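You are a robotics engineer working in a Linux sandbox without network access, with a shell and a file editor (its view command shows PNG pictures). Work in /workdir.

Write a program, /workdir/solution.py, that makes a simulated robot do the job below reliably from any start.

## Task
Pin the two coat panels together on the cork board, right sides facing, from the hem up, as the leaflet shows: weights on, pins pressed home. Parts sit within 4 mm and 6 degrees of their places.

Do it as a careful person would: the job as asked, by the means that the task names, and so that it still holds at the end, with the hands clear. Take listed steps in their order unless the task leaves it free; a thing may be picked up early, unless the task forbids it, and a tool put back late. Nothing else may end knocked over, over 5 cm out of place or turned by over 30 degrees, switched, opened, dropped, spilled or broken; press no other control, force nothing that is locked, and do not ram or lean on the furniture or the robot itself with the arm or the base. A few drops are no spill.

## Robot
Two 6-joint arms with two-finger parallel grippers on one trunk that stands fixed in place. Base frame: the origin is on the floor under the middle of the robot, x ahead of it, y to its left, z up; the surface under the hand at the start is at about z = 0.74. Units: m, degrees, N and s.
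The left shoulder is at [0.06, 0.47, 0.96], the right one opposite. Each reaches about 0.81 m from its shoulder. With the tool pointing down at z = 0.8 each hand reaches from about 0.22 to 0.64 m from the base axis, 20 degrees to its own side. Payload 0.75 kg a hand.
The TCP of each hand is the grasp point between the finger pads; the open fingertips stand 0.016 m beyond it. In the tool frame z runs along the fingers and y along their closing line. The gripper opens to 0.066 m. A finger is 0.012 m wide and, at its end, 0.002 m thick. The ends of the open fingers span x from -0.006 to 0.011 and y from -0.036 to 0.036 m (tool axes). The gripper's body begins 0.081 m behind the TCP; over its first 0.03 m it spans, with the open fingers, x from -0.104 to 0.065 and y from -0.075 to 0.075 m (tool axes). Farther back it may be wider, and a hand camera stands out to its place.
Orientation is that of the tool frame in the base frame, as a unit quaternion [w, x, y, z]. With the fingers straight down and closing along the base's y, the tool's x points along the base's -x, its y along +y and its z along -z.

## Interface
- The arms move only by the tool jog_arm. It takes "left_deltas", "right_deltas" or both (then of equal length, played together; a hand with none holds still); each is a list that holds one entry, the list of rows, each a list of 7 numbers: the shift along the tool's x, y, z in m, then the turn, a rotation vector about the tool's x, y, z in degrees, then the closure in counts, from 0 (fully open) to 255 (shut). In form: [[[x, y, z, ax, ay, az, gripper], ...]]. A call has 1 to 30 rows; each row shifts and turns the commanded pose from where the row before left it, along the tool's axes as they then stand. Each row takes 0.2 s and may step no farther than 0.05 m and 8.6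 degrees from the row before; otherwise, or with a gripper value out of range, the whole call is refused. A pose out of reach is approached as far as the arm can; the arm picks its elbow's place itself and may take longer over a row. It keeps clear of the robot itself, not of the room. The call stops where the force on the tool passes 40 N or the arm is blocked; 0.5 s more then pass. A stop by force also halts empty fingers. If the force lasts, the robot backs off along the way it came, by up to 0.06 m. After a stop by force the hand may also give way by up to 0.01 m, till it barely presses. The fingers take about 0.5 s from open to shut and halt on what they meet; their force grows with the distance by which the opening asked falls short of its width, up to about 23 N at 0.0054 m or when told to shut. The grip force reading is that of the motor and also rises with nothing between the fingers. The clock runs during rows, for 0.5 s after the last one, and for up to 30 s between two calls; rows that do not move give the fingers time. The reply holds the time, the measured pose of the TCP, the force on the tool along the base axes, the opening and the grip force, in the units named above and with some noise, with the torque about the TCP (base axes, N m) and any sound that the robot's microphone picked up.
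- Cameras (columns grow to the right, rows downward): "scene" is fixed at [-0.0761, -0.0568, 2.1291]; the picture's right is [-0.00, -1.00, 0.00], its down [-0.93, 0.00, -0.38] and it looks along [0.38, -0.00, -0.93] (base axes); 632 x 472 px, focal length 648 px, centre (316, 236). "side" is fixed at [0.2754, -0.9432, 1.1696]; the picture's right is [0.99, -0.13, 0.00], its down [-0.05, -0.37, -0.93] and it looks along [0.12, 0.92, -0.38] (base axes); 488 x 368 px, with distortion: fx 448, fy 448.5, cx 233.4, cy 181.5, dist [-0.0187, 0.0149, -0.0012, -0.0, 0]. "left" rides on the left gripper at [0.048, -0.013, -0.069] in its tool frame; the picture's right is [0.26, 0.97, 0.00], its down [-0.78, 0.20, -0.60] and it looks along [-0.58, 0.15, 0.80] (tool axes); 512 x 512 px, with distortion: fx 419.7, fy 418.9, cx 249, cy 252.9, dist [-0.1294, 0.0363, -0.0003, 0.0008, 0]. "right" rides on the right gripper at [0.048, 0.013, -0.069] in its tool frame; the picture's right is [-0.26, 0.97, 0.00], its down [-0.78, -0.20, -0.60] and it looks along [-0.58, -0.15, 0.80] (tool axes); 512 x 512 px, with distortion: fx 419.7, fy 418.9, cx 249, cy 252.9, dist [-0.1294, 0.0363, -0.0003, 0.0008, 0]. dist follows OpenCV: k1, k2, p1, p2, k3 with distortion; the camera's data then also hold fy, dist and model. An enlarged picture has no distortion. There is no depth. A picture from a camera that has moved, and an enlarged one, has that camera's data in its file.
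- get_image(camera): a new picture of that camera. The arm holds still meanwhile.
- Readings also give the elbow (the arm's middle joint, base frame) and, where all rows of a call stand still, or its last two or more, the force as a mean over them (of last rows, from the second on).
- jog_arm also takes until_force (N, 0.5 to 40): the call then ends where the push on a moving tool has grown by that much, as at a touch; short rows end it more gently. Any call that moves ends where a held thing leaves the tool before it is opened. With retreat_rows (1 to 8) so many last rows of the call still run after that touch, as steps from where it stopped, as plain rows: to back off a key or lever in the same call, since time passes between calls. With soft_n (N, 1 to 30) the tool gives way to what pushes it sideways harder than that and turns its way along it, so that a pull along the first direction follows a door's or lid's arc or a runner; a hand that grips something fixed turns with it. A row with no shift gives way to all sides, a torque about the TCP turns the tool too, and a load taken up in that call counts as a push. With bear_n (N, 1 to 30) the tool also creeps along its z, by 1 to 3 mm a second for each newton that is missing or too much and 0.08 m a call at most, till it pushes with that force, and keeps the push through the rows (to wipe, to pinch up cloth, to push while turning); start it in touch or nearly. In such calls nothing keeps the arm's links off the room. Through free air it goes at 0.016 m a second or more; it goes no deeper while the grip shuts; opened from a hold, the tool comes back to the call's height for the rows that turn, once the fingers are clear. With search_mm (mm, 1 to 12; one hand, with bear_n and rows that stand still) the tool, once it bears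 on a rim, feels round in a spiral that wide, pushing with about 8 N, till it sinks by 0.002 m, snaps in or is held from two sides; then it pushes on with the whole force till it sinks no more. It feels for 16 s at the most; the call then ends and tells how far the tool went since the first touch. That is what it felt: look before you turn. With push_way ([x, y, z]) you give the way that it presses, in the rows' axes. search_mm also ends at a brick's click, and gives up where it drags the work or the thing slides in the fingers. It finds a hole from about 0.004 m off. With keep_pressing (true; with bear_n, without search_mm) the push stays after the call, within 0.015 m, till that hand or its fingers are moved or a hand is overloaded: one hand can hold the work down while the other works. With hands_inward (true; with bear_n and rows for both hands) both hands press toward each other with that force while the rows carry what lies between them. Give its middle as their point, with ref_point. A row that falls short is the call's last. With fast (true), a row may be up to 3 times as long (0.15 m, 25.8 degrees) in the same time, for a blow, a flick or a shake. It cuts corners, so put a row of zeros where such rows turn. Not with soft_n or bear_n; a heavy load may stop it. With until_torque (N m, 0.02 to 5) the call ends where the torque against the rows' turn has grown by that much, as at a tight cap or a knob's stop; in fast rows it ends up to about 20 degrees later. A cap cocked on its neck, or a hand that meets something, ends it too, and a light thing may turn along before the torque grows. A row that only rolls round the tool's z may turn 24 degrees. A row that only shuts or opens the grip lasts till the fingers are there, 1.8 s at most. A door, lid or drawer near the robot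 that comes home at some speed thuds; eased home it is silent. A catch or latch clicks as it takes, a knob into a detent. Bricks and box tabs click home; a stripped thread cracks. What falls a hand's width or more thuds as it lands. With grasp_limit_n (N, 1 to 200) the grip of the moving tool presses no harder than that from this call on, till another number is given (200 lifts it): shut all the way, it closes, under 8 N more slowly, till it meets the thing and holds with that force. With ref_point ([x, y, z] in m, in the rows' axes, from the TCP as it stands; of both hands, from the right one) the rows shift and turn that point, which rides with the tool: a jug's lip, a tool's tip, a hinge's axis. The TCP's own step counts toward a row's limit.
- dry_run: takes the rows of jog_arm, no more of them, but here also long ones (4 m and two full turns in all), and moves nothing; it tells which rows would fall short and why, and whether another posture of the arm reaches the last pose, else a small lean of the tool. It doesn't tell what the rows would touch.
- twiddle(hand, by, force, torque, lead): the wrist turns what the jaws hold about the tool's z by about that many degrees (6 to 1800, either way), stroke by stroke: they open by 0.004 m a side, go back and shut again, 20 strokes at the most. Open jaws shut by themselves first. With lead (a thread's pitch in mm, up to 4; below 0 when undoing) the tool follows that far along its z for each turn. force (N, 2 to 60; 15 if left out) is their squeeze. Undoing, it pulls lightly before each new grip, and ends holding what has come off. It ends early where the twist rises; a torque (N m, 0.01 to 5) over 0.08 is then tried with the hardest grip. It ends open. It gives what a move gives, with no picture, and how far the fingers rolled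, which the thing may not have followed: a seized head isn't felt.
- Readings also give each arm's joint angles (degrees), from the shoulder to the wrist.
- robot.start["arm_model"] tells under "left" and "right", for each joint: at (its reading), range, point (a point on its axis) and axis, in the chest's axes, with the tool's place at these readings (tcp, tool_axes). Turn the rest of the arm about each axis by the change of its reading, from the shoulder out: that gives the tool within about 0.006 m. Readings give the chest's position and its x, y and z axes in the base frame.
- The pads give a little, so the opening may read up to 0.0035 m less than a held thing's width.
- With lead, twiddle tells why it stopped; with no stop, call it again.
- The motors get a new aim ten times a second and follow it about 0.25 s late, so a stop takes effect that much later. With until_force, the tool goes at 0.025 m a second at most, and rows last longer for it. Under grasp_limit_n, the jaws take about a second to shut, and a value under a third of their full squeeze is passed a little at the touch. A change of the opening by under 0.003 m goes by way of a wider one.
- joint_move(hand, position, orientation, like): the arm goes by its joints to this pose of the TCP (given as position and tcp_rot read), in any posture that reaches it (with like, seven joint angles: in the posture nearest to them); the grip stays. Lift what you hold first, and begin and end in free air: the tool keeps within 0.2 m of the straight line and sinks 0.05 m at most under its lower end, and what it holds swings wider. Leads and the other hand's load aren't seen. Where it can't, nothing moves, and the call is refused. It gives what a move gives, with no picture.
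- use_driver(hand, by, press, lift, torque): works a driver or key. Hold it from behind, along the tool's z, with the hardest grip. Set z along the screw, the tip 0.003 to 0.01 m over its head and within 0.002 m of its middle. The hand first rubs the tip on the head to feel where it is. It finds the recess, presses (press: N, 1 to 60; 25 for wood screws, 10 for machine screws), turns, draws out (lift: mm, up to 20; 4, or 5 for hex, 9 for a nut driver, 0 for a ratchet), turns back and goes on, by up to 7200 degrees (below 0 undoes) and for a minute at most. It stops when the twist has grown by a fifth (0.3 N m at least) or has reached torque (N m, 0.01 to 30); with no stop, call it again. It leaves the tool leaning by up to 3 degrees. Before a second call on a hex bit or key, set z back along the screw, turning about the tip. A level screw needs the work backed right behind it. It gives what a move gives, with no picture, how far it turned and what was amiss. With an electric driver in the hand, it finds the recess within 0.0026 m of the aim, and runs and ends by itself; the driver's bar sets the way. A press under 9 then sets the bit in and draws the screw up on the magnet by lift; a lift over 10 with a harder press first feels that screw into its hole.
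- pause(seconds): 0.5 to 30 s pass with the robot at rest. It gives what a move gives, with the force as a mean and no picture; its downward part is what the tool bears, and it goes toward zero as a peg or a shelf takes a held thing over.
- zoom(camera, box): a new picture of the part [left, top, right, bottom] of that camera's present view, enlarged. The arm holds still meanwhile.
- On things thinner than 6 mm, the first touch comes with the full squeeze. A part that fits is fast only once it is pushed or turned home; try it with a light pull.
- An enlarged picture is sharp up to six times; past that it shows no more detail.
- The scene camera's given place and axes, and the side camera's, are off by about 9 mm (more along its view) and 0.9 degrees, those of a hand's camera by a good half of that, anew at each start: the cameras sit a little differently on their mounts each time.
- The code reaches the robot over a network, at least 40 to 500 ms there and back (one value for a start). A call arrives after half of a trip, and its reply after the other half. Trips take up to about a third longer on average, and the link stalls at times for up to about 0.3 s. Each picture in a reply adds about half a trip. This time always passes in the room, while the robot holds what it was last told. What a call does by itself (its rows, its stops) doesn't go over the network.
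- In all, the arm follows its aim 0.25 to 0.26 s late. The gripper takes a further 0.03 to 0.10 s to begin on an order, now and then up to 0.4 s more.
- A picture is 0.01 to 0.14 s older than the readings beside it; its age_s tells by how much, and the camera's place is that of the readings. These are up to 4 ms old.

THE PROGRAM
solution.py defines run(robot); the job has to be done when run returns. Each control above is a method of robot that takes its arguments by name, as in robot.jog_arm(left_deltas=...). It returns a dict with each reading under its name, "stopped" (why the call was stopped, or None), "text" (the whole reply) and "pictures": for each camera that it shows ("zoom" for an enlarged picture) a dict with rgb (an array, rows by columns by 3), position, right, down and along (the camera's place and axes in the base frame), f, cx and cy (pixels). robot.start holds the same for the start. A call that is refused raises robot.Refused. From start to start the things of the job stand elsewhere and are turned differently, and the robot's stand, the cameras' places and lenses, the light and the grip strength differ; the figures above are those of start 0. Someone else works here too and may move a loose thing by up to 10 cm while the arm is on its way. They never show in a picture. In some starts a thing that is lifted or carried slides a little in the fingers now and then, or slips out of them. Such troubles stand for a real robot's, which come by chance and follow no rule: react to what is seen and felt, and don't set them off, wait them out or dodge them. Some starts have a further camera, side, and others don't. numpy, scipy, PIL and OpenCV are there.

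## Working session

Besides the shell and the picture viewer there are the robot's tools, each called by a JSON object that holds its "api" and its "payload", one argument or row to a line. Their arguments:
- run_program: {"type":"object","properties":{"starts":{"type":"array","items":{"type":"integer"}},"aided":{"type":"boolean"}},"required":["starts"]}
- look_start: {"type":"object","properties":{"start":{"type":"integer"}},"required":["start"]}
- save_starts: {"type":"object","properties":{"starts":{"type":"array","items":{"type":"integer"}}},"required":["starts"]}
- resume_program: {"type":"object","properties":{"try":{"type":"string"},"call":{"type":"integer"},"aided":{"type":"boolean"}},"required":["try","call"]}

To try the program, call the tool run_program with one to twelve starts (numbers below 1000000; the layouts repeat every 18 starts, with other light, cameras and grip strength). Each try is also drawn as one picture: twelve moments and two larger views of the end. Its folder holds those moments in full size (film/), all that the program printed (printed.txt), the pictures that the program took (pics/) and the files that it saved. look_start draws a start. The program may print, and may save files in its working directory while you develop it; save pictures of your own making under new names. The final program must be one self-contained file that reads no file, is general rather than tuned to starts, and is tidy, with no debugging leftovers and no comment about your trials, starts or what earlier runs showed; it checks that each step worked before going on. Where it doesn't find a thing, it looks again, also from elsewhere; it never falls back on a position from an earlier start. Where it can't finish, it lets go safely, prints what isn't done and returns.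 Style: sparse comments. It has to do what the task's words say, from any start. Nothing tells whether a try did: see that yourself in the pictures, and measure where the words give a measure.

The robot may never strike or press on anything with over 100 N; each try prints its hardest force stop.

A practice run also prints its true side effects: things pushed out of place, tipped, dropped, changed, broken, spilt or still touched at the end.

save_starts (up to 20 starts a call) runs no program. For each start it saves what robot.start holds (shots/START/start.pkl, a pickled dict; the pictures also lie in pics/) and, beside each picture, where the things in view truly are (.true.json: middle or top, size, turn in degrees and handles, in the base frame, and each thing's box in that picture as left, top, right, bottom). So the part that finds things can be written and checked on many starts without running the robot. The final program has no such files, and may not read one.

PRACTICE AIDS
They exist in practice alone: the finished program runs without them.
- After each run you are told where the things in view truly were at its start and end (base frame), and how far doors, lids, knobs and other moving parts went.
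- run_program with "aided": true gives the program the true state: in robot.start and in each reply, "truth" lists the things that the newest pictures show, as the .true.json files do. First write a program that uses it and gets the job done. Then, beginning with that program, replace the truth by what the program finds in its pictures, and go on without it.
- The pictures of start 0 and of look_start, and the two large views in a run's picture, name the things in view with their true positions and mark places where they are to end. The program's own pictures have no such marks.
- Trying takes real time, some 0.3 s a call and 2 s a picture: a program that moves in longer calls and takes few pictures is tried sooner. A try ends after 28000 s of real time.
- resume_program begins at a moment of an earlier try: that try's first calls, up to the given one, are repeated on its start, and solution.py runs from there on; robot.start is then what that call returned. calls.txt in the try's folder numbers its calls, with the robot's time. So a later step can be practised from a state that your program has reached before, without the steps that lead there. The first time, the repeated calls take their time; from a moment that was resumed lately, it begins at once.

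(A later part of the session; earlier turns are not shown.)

```bash
cd /workdir && cat src/d_vision.py src/e_room.py
```

```text
# ---------------------------------------------------------------- seeing

TEXEL = 0.0005
DRAWS = np.r_[np.zeros((1, 6)), np.random.default_rng(0).normal(size=(400, 6)) * np.linspace(0.2, 1.2, 400)[:, None]]
ON_TABLE = np.array([0.02, 0.02, 1e-5, 1e-5, 1e-5, 0.2])


def plane(low, high, step, z):
    xs, ys = (np.arange(a, b + step / 2, step) for a, b in zip(low[:2], high[:2]))
    return lift(np.stack(np.meshgrid(xs, ys, indexing="ij"), -1), z)


def mosaic(views, points):
    """The colours of a raster of points as the views show them, and where any does."""
    total, weight = np.zeros(points.shape, np.float32), np.zeros(points.shape[:2], np.float32)
    step = norm(points[0, 1] - points[0, 0])
    for view in views:
        rows, columns = np.nonzero(view.shows(view.project(points[::8, ::8]), -30))
        if len(rows):
            part = tuple(slice(max(8 * i.min() - 8, 0), 8 * i.max() + 9) for i in (rows, columns))
            pixels = view.project(points[part])
            w = np.clip(np.minimum(pixels, view.size - 1 - pixels).min(-1), 0, 40) * view.clear(pixels)
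            smooth = blur(view.rgb, max(0.3, 0.4 * step / view.pixel_size(points[part]).min()))
            total[part] += sample(smooth, pixels) * w[..., None]
            weight[part] += w
    return total / np.maximum(weight, 1e-6)[..., None], weight > 0


def excerpt(views, spot, half, step=0.0004):
    """One small view of a spot, pieced together from enlarged pictures of the same camera."""
    pose = views[0].pose
    local = apply(inv(pose), spot)
    rgb, seen = mosaic(views, apply(pose, plane(local - half, local + half, step, local[2]).transpose(1, 0, 2)))
    cx, cy = (half - local[:2]) / step + 0.5
    view = View(dict(zip(("right", "down", "along", "position"), pose[:3].T), rgb=rgb, f=local[2] / step, cx=cx, cy=cy))
    view.mask = seen.astype(np.float32)
    return view


def detail(rgb, mask, limit):
    """Fine contrast, free of lighting, within a mask."""
    mask = cv2.erode(mask.astype(np.uint8), np.ones((5, 5))).astype(np.float32)
    level = np.log(rgb.mean(2) + 8) * mask
    fine, coarse = (blur(level, s) / (blur(mask, s) + 1e-4) for s in (0.8, 4))
    return np.clip(fine - coarse, -limit, limit) * mask, mask


class Pattern:
    """A flat texture whose patches can be found again in pictures."""

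    def __init__(self, texture, cells, green):
        self.texture, self.green = texture, green
        self.cells = np.array([(i, j) for i in cells[0] for j in cells[1]])
        self.places = lift(self.cells * TEXEL)

    def match(self, view, pose, reach, least=0.45, half=16):
        """The patches that were found, and their pixels."""
        world = apply(pose, lift(self.cells * TEXEL))
        steepness = np.maximum(unit(view.pose[:3, 3] - world)[:, 2], 1e-3)
        chosen = np.nonzero(view.clear(view.project(world)) & (view.pixel_size(world) / steepness < 0.0016))[0]
        found, places, r = [], [], int(reach / TEXEL)
        if len(chosen):
            low, high = self.cells[chosen].min(0) - r - half, self.cells[chosen].max(0) + r + half
            rgb, mask = mosaic([view], apply(pose, plane(low * TEXEL, high * TEXEL, TEXEL, 0)))
            if self.green:
                mask &= greenness(blur(rgb, 1.5)) > 0.025
            image, mask = detail(rgb, mask, 0.06 if self.green else 0.25)
            for k in chosen:
                (i, j), (a, b) = self.cells[k] - low, self.cells[k] + np.array(self.texture.shape) // 2
                if mask[i - half:i + half, j - half:j + half].mean() < 0.75:
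                    continue
                score = cv2.matchTemplate(image[i - r - half:i + r + half + 1, j - r - half:j + r + half + 1],
                                          self.texture[a - half:a + half + 1, b - half:b + half + 1],
                                          cv2.TM_CCOEFF_NORMED)
                u, v = np.unravel_index(score.argmax(), score.shape)
                if score[u, v] > least and 0 < min(u, v) and max(u, v) < 2 * r:
                    found.append(k)
                    places.append(self.cells[k] - r + peaks(np.array([score[:, v], score[u]]))[0])
        return np.array(found, int), view.project(apply(pose, lift(np.reshape(places, (-1, 2)) * TEXEL)))


def grid_pattern():
    n, (a, b) = round(GRID / TEXEL), np.round(MAT[2] / TEXEL).astype(int)
    lines = np.zeros((2 * a + 1, 2 * b + 1), np.float32)
    lines[n:-n:n, n:-n] = lines[n:-n, n:-n:n] = 1
    return Pattern(blur(lines, 1) - blur(lines, 4), (range(n - a, a, n), range(n - b, b, n)), True)


def cork_pattern(views, board):
    rgb, seen = mosaic(views, apply(board, plane(BOARD[0], BOARD[2], TEXEL, 0)))
    return Pattern(detail(rgb, seen, 0.25)[0], (range(-260, 313, 38), range(-170, 171, 34)), False)


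def camera_from(sightings, guess, prior, sigma):
    """A camera's pose from (view, points, pixels); also the inlier count and covariance."""
    def residuals(x):
        return np.concatenate([(v.project(p, twisted(prior, x)) - px).ravel() for v, p, px in sightings]) / 0.4

    x, misfit, covariance = fit(residuals, twist_between(prior, guess), sigma)
    return twisted(prior, x), int((norm(misfit.reshape(-1, 2)) < 3).sum()), covariance


def consistent(view, points, pixels):
    """Which matches on one plane agree with each other."""
    if len(points) < 8:
        return np.zeros(len(points), bool)
    seen = view.ground(pixels, points[0, 2])
    inliers = cv2.findHomography(points[:, :2] * 1000, seen[:, :2] * 1000, cv2.RANSAC, 1.0)[1]
    return np.zeros(len(points), bool) if inliers is None else inliers.ravel() > 0


def find_shape(likeness, points, polygon, yaws, border=0.008):
    """Best (score, pose) of a polygon on a raster that is 1 on the thing and 0 off it."""
    step = norm(points[0, 1] - points[0, 0])
    n = int((norm(polygon).max() + border) / step) + 2
    padded = cv2.copyMakeBorder(likeness.astype(np.float32), n, n, n, n, cv2.BORDER_CONSTANT, value=0)
    best = -1, None
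    for yaw in yaws:
        shape = np.zeros((2 * n + 1, 2 * n + 1), np.float32)
        corners = (polygon @ rot(Z, yaw)[:2, :2].T / step + n)[:, ::-1]
        cv2.fillPoly(shape, [np.round(corners * 16).astype(np.int32)], 1, shift=4)
        ring = cv2.dilate(shape, np.ones((3, 3)), iterations=int(border / step)) - shape
        score = cv2.matchTemplate(padded, shape / shape.sum() - 0.6 * ring / ring.sum(), cv2.TM_CCORR)
        at = np.unravel_index(score.argmax(), score.shape)
        if score[at] > best[0]:
            best = score[at], frame(points[at], rot(Z, yaw))
    return best


def edges(view, points, normals, tangents, reach):
    """Going outward across an outline: the first clear edge's pixel, its normal, and if there is one."""
    middle = view.project(points)
    along = view.project(points + tangents) - middle
    across = unit(np.c_[along[:, 1], -along[:, 0]])
    scale = ((view.project(points + 1e-4 * normals) - middle) * across).sum(1) / 1e-4
    across *= np.sign(scale)[:, None]
    span = np.maximum(abs(scale) * reach, 2.5)
    steps = np.arange(-np.ceil(span.max()) - 2, np.ceil(span.max()) + 2.1, 0.5)
    lines = middle[:, None] + across[:, None] * steps[:, None]
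    colours = np.mean([sample(view.soft, lines + k * along[:, None]) for k in np.linspace(-1, 1, 7)], 0)
    strength = norm(np.gradient(colours, axis=1)) * 2 / (colours.mean(2) + 40)
    strength[abs(steps) > span[:, None] + 1] = 0
    inner = strength[:, 1:-1]
    crest = (inner >= strength[:, :-2]) & (inner > strength[:, 2:]) & (abs(steps[1:-1]) <= span[:, None])
    crest &= inner > np.maximum(0.4 * (inner * crest).max(1, keepdims=True), 0.035)
    first = crest.argmax(1)
    offset = steps[first] + 0.5 * peaks(strength[np.arange(len(first))[:, None], first[:, None] + np.arange(3)])[0]
    pixels = middle + across * offset[:, None]
    return pixels, across, crest.any(1) & view.clear(pixels)


def trace(views, outline, pose, sigma, reaches, prior=None):
    """Fits a thing's outline to the edges in the views, with doubts sigma along its own axes.

    Returns the pose and the share of the visible outline that fits.
    """
    prior = pose if prior is None else prior
    x = twist_between(np.eye(4), inv(prior) @ pose)
    for reach in reaches:
        found, visible = [], 0
        for view in views:
            points, normals, tangents, slack = outline(apply(inv(pose), view.pose[:3, 3]), reach, pose)
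            keep = view.clear(view.project(apply(pose, points)))
            if keep.sum() > 2:
                world, turn = apply(pose, points[keep]), pose[:3, :3].T
                pixels, across, good = edges(view, world, normals[keep] @ turn, tangents[keep] @ turn, reach)
                noise = np.hypot(0.3, slack[keep] / view.pixel_size(world))
                found.append((view, points[keep][good], pixels[good], (across / noise[:, None])[good]))
                visible += keep.sum()
        if sum(len(f[1]) for f in found) < 8:
            return pose, 0.0

        def residuals(t):
            at = prior @ twisted(np.eye(4), t)
            return np.concatenate([((v.project(apply(at, p)) - px) * n).sum(1) for v, p, px, n in found])

        x, misfit, _ = fit(residuals, x, sigma, rounds=5)
        pose, share = prior @ twisted(np.eye(4), x), (abs(misfit) < 2.5).sum() / visible
    return pose, share


def retrace(views, outline, guess, sigma, enough=0.8):
    """Traces ever more widely, then from beginnings round the guess, till the outline fits: (pose, share)."""
    spread = np.minimum(sigma, np.repeat([0.002, 0.02], 3))
    beginnings = [(guess, mm(6, 3, 1.5, 1)[skip:]) for skip in (2, 1, 0)]
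    beginnings += [(guess @ twisted(np.eye(4), draw * spread), mm(2.4, 1.5, 1)) for draw in DRAWS[-16:]]
    found = []
    for pose, reaches in beginnings:
        pose, share = trace(views, outline, pose, sigma, reaches, guess)
        strayed = norm(twist_between(np.eye(4), inv(guess) @ pose) / sigma)
        found.append((share - 0.02 * strayed, pose))
        if found[-1][0] > enough:
            break
    return trace(views, outline, max(found, key=lambda f: f[0])[1], sigma, mm(1), guess)


def find_hole(view, mouth):
    """How far a hole seems to lie from its place, across the line of sight; None if it is not clear."""
    rim, inward = rims([np.zeros(3)], HOLE_RADIUS, 24)
    outline = rim, inward, 0.0002 * np.cross(Z, inward), np.full(len(rim), 0.0001)
    places = mouth + plane(mm(-4, -4), mm(4, 4), 0.00015, 0).reshape(-1, 1, 3) @ view.pose[:3, :3].T
    along = doubled(view.project(mouth + rim + outline[2]) - view.project(mouth + rim))
    edged = -np.tensordot(sample(view.grain(0.0002 / view.pixel_size(mouth)), view.project(places + rim)), along) / len(rim)
    within, around = (np.log(sample(view.soft, view.project(places + k * rim))[..., 2] + 30).mean(1) for k in (0.6, 1.5))
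    place = places[np.argmax(edged + around - within), 0]
    hole, share = trace([view], lambda *_: outline, frame(place), np.repeat([0.001, 1e-5], 3), mm(0.8, 0.4))
    ray = unit(mouth - view.pose[:3, 3])
    log('   hole', share, np.cross(ray, np.cross(hole[:3, 3] - mouth, ray)) * 1000)  # DBG
    return np.cross(ray, np.cross(hole[:3, 3] - mouth, ray)) if share > 0.6 else None


def board_outline(eye, reach, pose):
    points, normals = walk(BOARD, 0.008)
    slack = np.where(((eye - points) * normals).sum(1) > 0, 0.002, 0.0004)
    if reach < 0.0045:
        dots, inward = rims(DOTS, 0.0049, 12)
        points, normals, slack = np.r_[points, dots], np.r_[normals, -inward], np.r_[slack, [0.00015] * len(dots)]
    return points, normals, np.cross(Z, normals) * np.clip(4 * slack, 0, 0.003)[:, None], slack


class Panel:
    def __init__(self, name, polygon, face_down):
        self.name, self.polygon, self.face_down = name, polygon, face_down
        self.seat = frame(Z * THICK * (face_down + 0.5))
        self.pose = None
        self.cover = None
        moments = cv2.moments((polygon * 1000).astype(np.float32))
        self.centre = mm(moments["m10"], moments["m01"], 0) / moments["m00"]

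    def outline(self, eye, reach, pose):
        points, normals = walk(self.polygon, 0.004)
        top = np.sign(eye[2]) * THICK / 2
        wall = np.clip((unit(eye - points) * normals).sum(1), 0, 1)
        points[:, 2] = np.where(wall > 0, 0, top)
        slack = 0.00025 + wall * THICK / 2
        if reach < 0.0025:
            rim, inward = rims(HOLES, HOLE_RADIUS, 12)
            points, normals = np.r_[points, lift(rim, top)], np.r_[normals, inward]
            slack = np.r_[slack, [0.0001] * len(rim)]
        keep = np.ones(len(points), bool)
        if self.cover is not None and self.cover.pose is not None:
            keep = outside(self.cover.polygon, apply(inv(self.cover.pose) @ pose, points)) > reach + 0.001
        tangents = np.cross(Z, normals) * np.where(slack > 0.0002, 0.0018, 0.0003)[:, None]
        return points[keep], normals[keep], tangents[keep], slack[keep]

    def corners(self, margin=0.0):
        points, normals = walk(self.polygon, 0.01)
        return apply(self.pose, points + margin * normals)

    def sides(self, x):
        """Where the two long edges are at this distance along the panel."""
        return np.array([np.interp(x, *edge.T) for edge in
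                         (self.polygon[:len(SEAM_EDGE)], self.polygon[len(SEAM_EDGE):][::-1])])

    def boxes(self):
        cuts = np.linspace(self.polygon[:, 0].min(), self.polygon[:, 0].max(), 9)
        return [box(self.pose, (a, min(self.sides(a)[0], self.sides(b)[0]), -THICK / 2),
                    (b, max(self.sides(a)[1], self.sides(b)[1]), THICK / 2)) for a, b in zip(cuts, cuts[1:])]

    def grasps(self, side, depth):
        """Ways to hold the panel by its edges from one side: (cost, place, width, tool pose)."""
        flip = np.eye(3) if side > 0 else rot(X, 180)
        for x in np.arange(-0.08, 0.061, 0.02):
            edges = self.sides(x)
            slopes = np.degrees(np.arctan((self.sides(x + 0.005) - self.sides(x - 0.005)) / 0.01))
            if np.ptp(edges) < FULL_OPENING - 0.006:
                for turn in (0, 180):
                    for tilt in (-36, -20, 0, 20, 32, 42, 50):
                        rotation = lean(side * slopes.mean() + turn, tilt)
                        tool = frame(rotation=flip) @ reaching(flip @ (x, edges.mean(), 0), rotation, depth)
                        cost = ((x - self.centre[0]) / 0.06) ** 2 + (np.ptp(slopes) / 15) ** 2 + (tilt / 60) ** 2
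                        yield cost, x, np.ptp(edges), tool


class Overhead:
    """The fixed camera, set against the mat."""

    def __init__(self, rig):
        self.rig = rig
        self.lens = View(rig.robot.start["pictures"]["scene"])
        self.grid = grid_pattern()
        self.arms = []

    def picture(self, box=None):
        view = self.rig.picture("scene", box)
        view.pose = self.lens.pose
        view.hidden = [piece for arm in self.arms for piece in arm.silhouettes()]
        return view

    def look(self, points, times=5.0):
        """Enlarged pictures that together show all the points."""
        pixels = self.lens.project(np.reshape(points, (-1, 3)))
        pixels, size = pixels[self.lens.shows(pixels)], self.lens.size / times - 8

        def strips(part, axis):
            if not len(part):
                return []
            along = part[:, axis] - part[:, axis].min()
            index = (along * (along.max() // size[axis] + 1) / (along.max() + 1e-6)).astype(int)
            return [part[index == k] for k in np.unique(index)]

        tiles = min(([tile for strip in strips(pixels, a) for tile in strips(strip, 1 - a)] for a in (0, 1)), key=len)
        return [self.picture(zoom_box(self.lens, np.r_[tile - 4, tile + 4], self.lens.size[0] / 6)) for tile in tiles]

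    def find_mat(self):
        """Sets the camera against the mat; returns the mat's pose in the base frame and close views."""
        view = self.rig.picture("scene")
        points = plane((0.05, -0.85), (1.0, 0.85), 0.005, MAT_ABOVE_FLOOR)
        green = (greenness(mosaic([view], points)[0]) > 0.04).astype(np.uint8)
        green = cv2.morphologyEx(cv2.morphologyEx(green, cv2.MORPH_OPEN, np.ones((3, 3))),
                                 cv2.MORPH_CLOSE, np.ones((9, 9)))
        score, mat = find_shape(green, points, MAT, np.arange(-30, 30.1, 1), 0.016)
        if score < 0.3:
            raise Failure("the mat is not in sight")
        rim, normals = walk(MAT, 0.008)
        outline = rim, -normals, 0.003 * np.cross(Z, normals), np.full(len(rim), 0.002)
        view.soft = np.dstack([100 + 1000 * np.clip(greenness(view.soft), 0.01, 0.065)] * 3)
        sloping = trace([view], lambda *_: outline, mat, [0.02] * 6, (0.02, 0.01, 0.006))[0]
        self.lens.pose = prior = inv(sloping) @ view.given
        views, grid = self.look(plane(*WORK_AREA, 0.005, 0), 4.0), self.grid
        for reach in (0.008, 0.004, 0.002):
            matches = [(v, *grid.match(v, np.eye(4), reach, 0.35, 18)) for v in views]
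            self.lens.pose, count, _ = camera_from([(v, grid.places[k], px) for v, k, px in matches],
                                                   self.lens.pose, prior, [0.02] * 6)
            for v in views:
                v.pose = self.lens.pose
        found = np.concatenate([k for _, k, _ in matches])
        log('mat', count, len(found), show(inv(prior) @ self.lens.pose))  # DBG
        if count < max(80, 0.75 * len(found)):
            raise Failure("the mat's grid is not clear")
        # The printed lines are not quite evenly spaced.
        off = np.concatenate([v.ground(px, 0) for v, _, px in matches]) - grid.places[found]
        for axis in (0, 1):
            for line in np.unique(grid.cells[:, axis]):
                on = (grid.cells[found, axis] == line) & (norm(off) < 0.001)
                if on.sum() > 2:
                    grid.places[grid.cells[:, axis] == line, axis] += np.median(off[on, axis])
        mat = view.given @ inv(self.lens.pose)
        return frame(lift(mat[:3, 3], MAT_ABOVE_FLOOR), rot(Z, heading(mat[:, 0]))), views


def find_board(views):
    points = plane(MAT[0] - 0.12, MAT[2] + 0.12, 0.004, CORK)
    rgb = mosaic(views, points)[0]
    cork = (greenness(rgb) < -0.09) & (rgb[..., 2] < 0.8 * rgb[..., 1])
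    return find_shape(cork, points, BOARD, np.arange(-60, 61, 2))[1]


def find_panel(views, panel):
    """Rough poses of a panel, either way up, best first."""
    coarse = plane(*WORK_AREA, 0.003, CORK)
    rgb = mosaic(views, coarse)[0]
    white = np.percentile(rgb[(abs(coarse[..., :2]) < MAT[2]).all(-1)], 98.5, axis=0)
    options = []
    for flip, colour in zip((np.eye(3), rot(X, 180)), (drab, pale) if panel.face_down else (pale, drab)):
        cloth = np.maximum(panel.polygon, (HEM_BAND if colour is pale else -1, -1)) @ flip[:2, :2]
        pose = find_shape(colour(rgb / white), coarse, cloth, np.arange(0, 360, 3))[1]
        corners = apply(pose, lift(cloth))
        fine = plane(corners.min(0) - 0.03, corners.max(0) + 0.03, 0.001, CORK)
        score, pose = find_shape(colour(blur(mosaic(views, fine)[0], 1) / white), fine, cloth,
                                 heading(pose[:, 0]) + np.arange(-3, 3.1, 0.5), 0.004)
        options.append((-score, pose @ frame(rotation=flip)))
    return [pose for _, pose in ranked(options)]


def pale(rgb):
    return np.clip((rgb[..., 2] - 0.6) / 0.25, 0, 1)


def drab(rgb):
    return (abs(greenness(rgb) + 0.03) < 0.05) & (rgb[..., 1] > 0.3) & (rgb[..., 2] < 0.62)


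# ---------------------------------------------------------------- obstacles

def box(pose, low, high, rounding=0.0):
    low, high = np.array(low, float), np.array(high, float)
    return inv(pose @ frame((low + high) / 2)), (high - low) / 2 - rounding, rounding


def slab(pose, polygon, top, bottom=-0.1):
    return box(pose, [*polygon.min(0)[:2], bottom], [*polygon.max(0)[:2], top])


class Room:
    """Rounded boxes to keep clear of."""

    def __init__(self, boxes):
        self.poses, self.halves, self.roundings = (np.array(part) for part in zip(*boxes))

    def gaps(self, points):
        beyond = abs(np.einsum("bij,pj->pbi", self.poses[:, :3, :3], points) + self.poses[:, :3, 3]) - self.halves
        return (norm(np.maximum(beyond, 0)) + np.minimum(beyond.max(-1), 0) - self.roundings).min(1)

    def gap(self, points):
        return self.gaps(points).min()

    def cast(self, points, ways):
        """How far rays go before they meet a box."""
        local = np.einsum("bij,pj->pbi", self.poses[:, :3, :3], points) + self.poses[:, :3, 3]
        way = np.einsum("bij,pj->pbi", self.poses[:, :3, :3], np.atleast_2d(ways)) + 1e-9
        size = (self.halves + self.roundings[:, None]) * np.sign(way)
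        enter, leave = np.maximum((-size - local) / way, 0).max(-1), ((size - local) / way).min(-1)
        return np.where(enter < leave, enter, np.inf).min(1)

    def floor(self, points):
        """The height of what lies under each point."""
        return np.maximum(0.05 - self.cast(lift(points, 0.05), -Z), TABLE)

    def resting(self, panel, pose):
        """The pose that a panel takes when it sinks on what is under it."""
        x = np.arange(-0.138, 0.145, 0.005)
        inside = np.concatenate([np.c_[x, np.array([k, 1 - k]) @ panel.sides(x)] for k in (0.08, 0.36, 0.64, 0.92)])
        points, middle = apply(pose, lift(inside)), apply(pose, panel.centre)
        a, b, height = linprog(Z, -lift(points - middle, 1.0), -self.floor(points), bounds=(-0.5, 0.5)).x
        normal = unit(np.array([-a, -b, 1])) * np.sign(pose[2, 2])
        return placing(panel.centre, lift(middle, height + THICK / 2), swing(pose[:3, 2], normal) @ pose[:3, :3])


def furniture(board, stand):
    here = np.eye(4)
    boxes = [slab(here, 3 * MAT, TABLE), slab(here, MAT, 0), slab(here, BLOCK, BLOCK_TOP),
             slab(here, LEAFLET, 0.28), slab(here, rectangle(0.22, 0.6, 0.3, 0.8), 0.1),
             slab(stand, rectangle(-0.5, BENCH_EDGE, -2, 2), BENCH_TOP, -1),
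             slab(board, BOARD, 0), slab(board, RAIL, RAIL_TOP)]
    boxes += [slab(here, rest, REST_TOP) for rest in RESTS]
    return boxes + [slab(board, circle(stop, STOP_RADIUS), RAIL_TOP) for stop in STOPS]


def crowding(room, pose, opening, rise=0.03 * Z):
    """Grows as the hand comes near things on its way to a pose; infinite if it would hit them."""
    fingers, body = (apply(pose, points) for points in hand_points(opening))
    above = fingers[:, 2] - fingers[:, 2].min()
    near = room.gaps(fingers)
    wanted = np.minimum(0.004, above + 0.0005)
    way = min(room.gap(fingers + unit(rise) * up) for up in (0.004, 0.009, 0.016))
    lack = max((wanted - near).max(), 0.003 - way, (0.012 - room.gap(np.r_[body, body + rise])) / 3, 0)
    return np.inf if lack > 0.0033 or near.min() < -0.0006 else (lack / 0.002) ** 2
```

```bash
cd /workdir && cat src/e_turned.py src/f_job.py
```

```text
# ---------------------------------------------------------------- pins and weights

ROUGH, SHARP, FINE = mm(1.2, 0.8, 0.5, 0.35), mm(0.5, 0.4, 0.35, 0.35), mm(0.35, 0.25, 0.2, 0.15)
IN_HAND = np.array([0.002, 0.0004, 0.002, 0.02, 0.08, 0])
IN_HOLE = np.array([0.0005, 0.0005, 0.003, 0.04, 0.04, 0])


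class Turned:
    """A thing that is round about its z axis. The profile runs from foot to top, as (radius, z)."""

    profile, creases, width = None, (), None

    def __init__(self, colour, pose=None):
        self.colour, self.pose = colour, pose
        self.name = f"{colour} {type(self).__name__.lower()}"
        self.body = self.profile[self.profile[:, 0] > 0.002]
        self.radius = self.body[:, 0].max()
        self.surface = np.concatenate([lift(circle((0, 0), r), z) for r, z in self.body])

    def contour(self, eye):
        """The edges that are seen from a point: places, outward normals and tangents."""
        steps = np.diff(self.profile, axis=0)
        faces, parts = unit(steps)[:, ::-1] * (1, -1), []
        for k, (r, z) in enumerate(self.profile[1:-1], 1):
            out = lift(circle((0, 0), 1, int(r / 0.00013)))
            points = r * out + z * Z
            a, b = (n[0] * out + n[1] * Z for n in faces[k - 1:k + 1])
            below, above = (((eye - points) * n).sum(1, keepdims=True) for n in (a, b))
            rim = np.stack([points, unit(a * abs(above) + b * abs(below)), np.cross(Z, out)], 1)
            parts.append(rim[((below * above < 0) | (k in self.creases) & (below > 0))[:, 0]])
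        for start, step, face in zip(self.profile, steps, faces):
            r, z = (start + np.outer(np.arange(0.0004, norm(step), 0.0008), unit(step))).T[..., None]
            cosine = (r - face[1] / max(face[0], 1e-6) * (eye[2] - z)) / max(norm(eye[:2]), 1e-6)
            for side in (-1, 1):
                bearing = np.arctan2(eye[1], eye[0]) + side * np.arccos(np.clip(cosine, -1, 1))
                out = np.cos(bearing) * X + np.sin(bearing) * Y
                flank = np.stack([r * out + z * Z, face[0] * out + face[1] * Z, unit(step[0] * out + step[1] * Z)], 1)
                parts.append(flank[abs(cosine[:, 0]) < 1])
        points, normals, tangents = np.concatenate(parts).transpose(1, 0, 2)
        rays = (points + 0.0002 * normals)[:, None] + unit(eye - points)[:, None] * np.arange(0, 0.035, 0.001)[:, None]
        seen = (norm(rays[..., :2]) > np.interp(rays[..., 2], *self.profile.T[::-1])).all(1)
        return points[seen], normals[seen], tangents[seen]

    def match(self, view, room, pose, twists, width):
        """For small changes of a pose: how well the contour lies on edges and the colour within it.

        Also the number of the contour's points in view.
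        """
        eye = view.pose[:3, 3]
        rim, _, tangents = self.contour(apply(inv(pose), eye))
        points = np.r_[rim, 0.75 * self.surface[::2]]
        world = apply(pose, points)
        keep = view.clear(view.project(world)) & (room.cast(world + 0.001 * Z, unit(eye - world)) > 0.05)
        count = keep[:len(rim)].sum()
        if count < 10 or count == keep.sum():
            return np.zeros(len(twists)), np.zeros(len(twists)), 0
        points, pixels = points[keep], view.project(world[keep])
        along = view.project(apply(pose, (rim + 1e-4 * tangents)[keep[:len(rim)]])) - pixels[:count]
        slopes = [view.project(apply(pose @ twisted(np.eye(4), 1e-5 * e), points)) - pixels for e in np.eye(6)]
        pixels = pixels + np.tensordot(twists * 1e5, slopes, 1)
        field = view.grain(width / view.pixel_size(pose[:3, 3]))
        return (-np.tensordot(sample(field, pixels[:, :count]), doubled(along)) / count,
                self.likeness(sample(view.soft, pixels[:, count:])).mean(1), count)

    def snap(self, views, room, pose, sigma, widths):
        """The (evidence, pose) that fits best round a pose, with doubts sigma along its own axes."""
        prior, x, sigma = pose, np.zeros(6), np.maximum(sigma, 1e-6)
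        spread, evidence = sigma, 0
        for width in widths:
            twists = DRAWS * spread
            doubt = 0.006 * (((x + twists) / sigma) ** 2).sum(1)
            total = sum(0.0008 * count * (fitting + 0.4 * coloured - 0.7 - doubt) - 1e-6 * doubt
                        for fitting, coloured, count in (self.match(view, room, pose, twists, width) for view in views))
            x, evidence = x + twists[total.argmax()], total.max()
            pose = prior @ twisted(np.eye(4), x)
            spread = np.minimum(sigma, width * np.repeat([1, 0.6 / self.radius], 3))
        return evidence, pose

    def refine(self, views, room, pose, sigma, tilts=(0,)):
        """The pose that fits best, searched for from several beginnings."""
        starts = [(self.snap(views, room, pose @ frame(rotation=rot(Y, tilt)), sigma, widths), tilt)
                  for tilt in tilts for widths in (ROUGH, SHARP)]
        log('   starts', np.array([s[0][0] for s in starts]) * 1000)  # DBG
        (_, pose), _ = max(starts, key=lambda start: start[0][0] - 0.0003 * abs(start[1]))
        return self.snap(views, room, pose, np.minimum(sigma, np.repeat([0.0007, 0.04], 3)), FINE)[1]

    def shown(self, view, room, pose, edged=0.33, tinted=0.0):
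        """Whether a view bears out that the thing has this pose."""
        fitting, coloured, count = self.match(view, room, pose, DRAWS * np.repeat([0.0004, 0], 3), 0.00035)
        log('   shown', self.name, fitting.max(), coloured[fitting.argmax()], count, show(pose), pose[:3, 2])  # DBG
        return count > 25 and fitting.max() > edged and coloured[fitting.argmax()] >= tinted

    def spots(self, rgb, points):
        """Places on a raster that have the thing's colour and edges all round them."""
        r = self.radius / norm(points[0, 1] - points[0, 0])
        strength, n, enclosed = norm(grain(rgb, 1.0)), int(2 * r), 1
        for way in circle((0, 0), r, 8):
            ray = np.zeros((2 * n + 1, 2 * n + 1), np.uint8)
            cv2.line(ray, *(np.round(n + k * way).astype(int).tolist() for k in (0.6, 1.9)), 1)
            enclosed = np.minimum(enclosed, cv2.dilate(strength, ray))
        score = blur(enclosed * self.likeness(rgb), 0.6 * r)
        tops = (score == ndimage.maximum_filter(score, int(3 * r))) & (score > 0.15)
        return points[tops][np.argsort(-score[tops])]

    def settle(self, view, room, spot, ray, widths=ROUGH):
        """The best (evidence, pose) of all the ways that the thing may rest on a line through a spot."""
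        found, results = [], []
        for level in np.unique(room.floor(np.r_[[spot[:2]], circle(spot, 0.015)]).round(3)):
            for rotation, height, sigma in self.stances():
                guess = frame(spot + ray * (level + height - spot[2]) / ray[2], rotation)
                found.append((*self.snap([view], room, guess, sigma, widths[:2]), sigma, level))
        for _, pose, sigma, level in sorted(found, key=lambda f: -f[0])[:12]:
            evidence, pose = self.snap([view], room, pose, sigma * np.repeat([0.5, 1], 3), widths[1:])
            sunk = max(-room.gap(apply(pose, self.surface)) - 0.0015, 0)
            afloat = np.mean(room.floor(circle(pose[:3, 3], 0.5 * self.radius)) < level - 0.003)
            results.append((evidence - 4 * sunk - 0.004 * afloat - 0.008 * (pose[2, 2] < -0.7), pose))
        return max(results, key=lambda result: result[0])

    def search(self, views, room, points, taken):
        """The poses of all such things on a raster, clearest first, but for those at places taken."""
        eye, results, found = views[0].pose[:3, 3], [], []
        for spot in self.spots(mosaic(views, points)[0], points):
            free = norm(np.cross(unit(spot - eye), taken - spot)).min() > self.radius
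            if free and len(results) < 16 and room.floor([spot])[0] < 0.04:
                view = excerpt(views, spot, 0.018 + self.radius)
                results.append((*self.settle(view, room, spot, spot - eye), view))
        for evidence, pose, view in sorted(results, key=lambda result: -result[0]):
            apart = all(norm((pose - other)[:3, 3]) > 1.8 * self.radius for other in found)
            if evidence > 0.012 and apart and self.shown(view, room, pose, 0.42, 0.55):
                log('   seen', evidence * 1000)  # DBG
                found.append(pose)
        return found

    def grasp(self, cost, tilt, back, height, tighter=0.0):
        """A way to hold the thing by its flanks: (cost, width, tool pose on it)."""
        return cost, self.width - tighter, placing(TIP - back * Z, height * Z, lean(0, tilt))

    def boxes(self):
        r, (low, high) = self.radius, self.body[[0, -1], 1]
        return [box(self.pose @ frame(rotation=rot(Z, yaw)), (-0.94 * r, -0.39 * r, low), (0.94 * r, 0.39 * r, high))
                for yaw in (0, 45, 90, 135)]


class Pin(Turned):
    profile = mm((0, -19), (0.6, -16.6), (0.6, -8.501), (5.95, -8.5), (5.95, -6.3), (4.8, -5), (4.8, 5.6),
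                 (5.95, 7), (5.95, 8.4), (5.2, 9), (0, 9.001))
    width, point, foot = 0.011, -0.019 * Z, -0.009 * Z
    slants = (90, 0.0055), (55, 0.012), (45, 0.0145), (35, 0.0165), (25, 0.018)
    lying, standing = np.array([0.003, 0, 0.003, 0, 0.12, 0]), np.array([0.003, 0.003, 0, 0.04, 0.04, 0])

    def stances(self):
        for yaw in range(0, 360, 20):
            yield rot(Z, yaw) @ rot(X, 90), 0.0055, self.lying
        for turn in (0, 180):
            yield rot(X, turn), 0.009, self.standing

    def grasps(self, final):
        """Ways to hold a pin: for setting it, with the hand's camera on the needle's side, or else any."""
        for tilt in (38, 44, 49, 54, 57) if final else (-130, -110, -90, -70, -50, 50, 70, 90, 110, 130):
            shallow = (0.0044 - 0.005 * abs(np.cos(np.radians(tilt)))) / abs(np.sin(np.radians(tilt)))
            cost = ((tilt - 49) / 12) ** 2 if final else ((abs(tilt) - 90) / 50) ** 2
            yield self.grasp(cost, tilt, shallow, 0.0005)
            if final:
                yield self.grasp(cost + 0.7, tilt, shallow, 0.0035)
            elif abs(abs(tilt) - 90) < 30:
                for height in mm(-5.5, 5.5):
                    yield self.grasp(cost + 2, tilt, shallow - 0.0015, height, 0.0025)
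        for aside, turn in () if final else product(mm(-4, 0, 4), (0, 180)):
            yield 2.5, 0.017, placing(TIP, (aside, 0.0015, 0), rot(X, 90) @ rot(Z, turn))

    def likeness(self, rgb):
        r, g, b = np.moveaxis(rgb, -1, 0)
        red = (greenness(rgb) < -0.07) & (r - g > 2.5 * (g - b))
        return red if self.colour == "red" else ~red & (greenness(rgb) < 0.025) & (b > 0.68 * r)


class Weight(Turned):
    profile = mm((0, -14.001), (15.5, -14), (15.7, -1.8), (14, -0.5), (7, 1), (7, 12), (9, 15), (6, 19), (0, 19.001))
    creases, width, foot = (6, 7), 0.032, -0.014 * Z

    def stances(self):
        yield np.eye(3), 0.014, np.array([0.003, 0.003, 0, 0, 0, 0])
        for (tilt, height), yaw in product(((25, 0.011), (104, 0.012)), range(0, 360, 30)):
            yield rot(Z, yaw) @ rot(X, tilt), height, np.array([0.003, 0.003, 0.001, 0.07, 0.07, 0])

    def grasps(self, final):
        for tilt in (-40, -20, 0, 20, 32, 42, 52):
            yield self.grasp((tilt / 50) ** 2, tilt, 0.004, -0.004)

    def likeness(self, rgb):
        return (rgb[..., 2] < 0.55 * rgb[..., 1]) & (greenness(rgb) > -0.25)


# ---------------------------------------------------------------- the job

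RISE, HOVER = 0.04 * Z, 0.02 * Z
SLACK = 0.007
OVERRUN = mm(-2, -1, 0)
TUCKED = np.array([-5, 100])
# The stages of setting a pin: the height aimed at, the force, and the height that it must get under.
STROKE = np.c_[mm(13, 4.5, 2, 0, -1.5, -2, -2), (0, 0.5, 3, 5, 7, 10, 14), mm(20, 9.3, 7.3, 5, 4.5, 4.5, 4.5)]
LEVER = 0, 0.25, 0.5, 0.7, 0.8, 0.88, 0.94, 1


def lead_in(tool):
    """From where the hand comes to grip, so that its camera sees the thing ahead of the fingers."""
    return tool[:3, :3] @ mm(-4, 0, -28) + 0.01 * Z


class Job:
    def __init__(self, robot):
        self.rig = Rig(robot)
        self.left, self.right = self.arms = [Arm(self.rig, name) for name in ("left", "right")]
        self.overhead = Overhead(self.rig)
        self.wide, self.narrow = self.panels = Panel("wide panel", WIDE, False), Panel("narrow panel", NARROW, True)
        self.wide.cover = self.narrow
        self.board = self.cork = None
        self.loose, self.placed = [], []
        self.shunned = []
        self.snapped, self.unsure = None, False

    def park(self, arm):
        q = np.array([arm.side * 58, -12, 112, 0, 70, 0.0])
        if abs(arm.q - q).max() > 5:
            self.travel(arm, q) if self.board is not None else arm.jump(q)

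    def things(self):
        return [thing for thing in (*self.panels, *self.loose, *self.placed) if thing.pose is not None]

    def on_board(self, things):
        return [thing for thing in things if outside(BOARD, apply(inv(self.board), thing.pose[:3, 3])) < 0]

    def room(self, *ignored):
        boxes = [box for thing in self.things() if thing not in ignored for box in thing.boxes()]
        return Room(furniture(self.board, self.right.base) + boxes)

    def travel(self, arm, goal, *ignored):
        """Goes to a posture, by way of higher ones if need be."""
        room, points = self.room(*ignored), np.concatenate([*hand_points(arm.opening), arm.load])
        if room.gap(apply(arm.pose, points)) < 0.028:
            arm.glide(shifted(arm.pose, 0.025 * Z))
        start = arm.q

        def gaps(a, b):
            return [room.gap(apply(arm.pose_at(q), points)) for q in np.linspace(a, b, 3 + int(abs(a - b).max() / 4))]

        for part in (0, 0.15, 0.3, 0.5, 0.8):
            via = [q + part * np.r_[0, TUCKED - q[1:3], 0, 0, 0] for q in (start, goal)]
            across = gaps(*via)
            if min(across) > (0.02 if part else min(0.02, 0.8 * across[0], 0.8 * across[-1])):
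                break
        for q in via * bool(part) + [goal]:
            arm.jump(q)

    def approach(self, arm, pose, *ignored, rise=RISE):
        self.travel(arm, *cheapest([arm.access(pose, rise)], f"get there with the {arm.name} hand"), *ignored)

    def only(self, arm=None):
        """Parks the arms, but for this one."""
        for other in self.arms:
            if other is not arm:
                self.park(other)

    def survey(self):
        self.board = self.wide.pose = self.narrow.pose = None
        self.loose = []
        self.only()
        mat, views = self.overhead.find_mat()
        for arm in self.arms:
            arm.stand = inv(mat) @ arm.shoulder
        self.overhead.arms = self.arms
        self.look_round(views)

    def look_round(self, views):
        self.locate_board(views)
        if not all(arm.fixes for arm in self.arms):
            self.cork = cork_pattern(views, self.board)
        self.loose = []
        for panel in self.panels[::-1]:
            self.locate_panel(views, panel)
        self.find_loose(views, WORK_AREA)

    def locate_board(self, views):
        """Finds the board; where the kit has slid, the working frame goes along. Returns how far it slid."""
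        for guess in (self.board, None):
            pose, share = trace(views, board_outline, find_board(views) if guess is None else guess,
                                ON_TABLE, mm(8, 4, 1.5)[guess is not None:])
            log('board', share, show(pose))  # DBG
            if share > 0.6:
                self.board = pose if self.board is None else self.board
                back = self.board @ inv(pose)
                for view in (self.overhead.lens, *views):
                    view.pose = back @ view.pose
                for arm in self.arms:
                    arm.stand = twisted(back @ arm.base, -arm.errors[:6])
                return norm(apply(pose, DOTS) - apply(self.board, DOTS)).max()
        raise Failure("the cork board is not in sight")

    def fix(self, arm):
        """Finds the hand camera's true pose from the cork and the mat, and recalibrates."""
        view, grid = arm.photo(), self.overhead.grid
        prior, sigma = view.pose, [0.03] * 3 + [0.1] * 3
        if arm.doubt_at(arm.q) > 0.002:
            found, pixels = self.cork.match(view, self.board, 0.045)
            points = apply(self.board, self.cork.places[found])
            good = consistent(view, points, pixels)
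            if good.sum() < 10:
                return False
            view.pose = camera_from([(view, points[good], pixels[good])], prior, prior, sigma)[0]
        for reach in (0.006, 0.002):
            (a, on_cork), (b, on_mat) = self.cork.match(view, self.board, reach), grid.match(view, np.eye(4), reach, 0.4, 18)
            sightings = [(view, apply(self.board, self.cork.places[a]), on_cork), (view, grid.places[b], on_mat)]
            view.pose, count, covariance = camera_from(sightings, view.pose, prior, sigma)
        log('fix', arm.name, arm.q.round(), len(a), len(b), count, 'doubt', round(arm.doubt_at(arm.q) * 1000, 1), 'surprise', show(inv(prior) @ view.pose))  # DBG
        if count < max(12, 0.6 * (len(a) + len(b))):
            return False
        arm.calibrate(arm.q, view.pose, covariance)
        return True

    def viewpoints(self, arm, targets):
        """Postures in which the hand camera looks at one of the targets from well above."""
        options = []
        for target in targets:
            for yaw in range(-135, 136, 45):
                for tilt in (-30, 0, 30):
                    for bank in (-25, 0, 25):
                        turn = lean(arm.bearing(target) + yaw, tilt) @ rot(X, bank)
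                        ray = turn @ arm.gaze
                        pose = placing(arm.mount[:3, 3], target + ray * 0.17 / ray[2], turn)
                        q = arm.solve(pose)
                        if q is not None and ray[2] < -0.55 and abs(q[3]) < 75:
                            hand = apply(pose, np.concatenate(hand_points(FULL_OPENING)))
                            if hand[:, 2].min() > 0.075 and abs(hand[:, 0]).max() < 0.22:
                                options.append(q)
        return options

    def calibrate(self, arm):
        self.only(arm)
        over_cork = self.viewpoints(arm, apply(self.board, mm((-70, 20 * arm.side, 0), (50, 20 * arm.side, 0))))
        over_mat = self.viewpoints(arm, [(x, arm.side * y, 0) for x in (-0.07, 0.07) for y in (0.25, 0.34)])
        for options, count in ((over_cork, 5), (over_cork + over_mat, 9)):
            for _ in range(2 * count):
                if len(arm.fixes) < count and options:
                    if arm.fixes:
                        k = np.argmax([arm.doubt_at(q) for q in options])
                    else:
                        k = np.argmin([abs(q[3]) + abs(q[5]) + abs(q[1] + q[2] + q[4] - 180) for q in options])
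                    arm.jump(options.pop(k))
                    self.fix(arm)
        self.only()
        if self.locate_board(self.overhead.look(apply(self.board, DOTS))) > 0.001 or len(arm.fixes) < 6:
            arm.forget()
            raise Failure(f"the {arm.name} hand's camera could not be set against the board")
```

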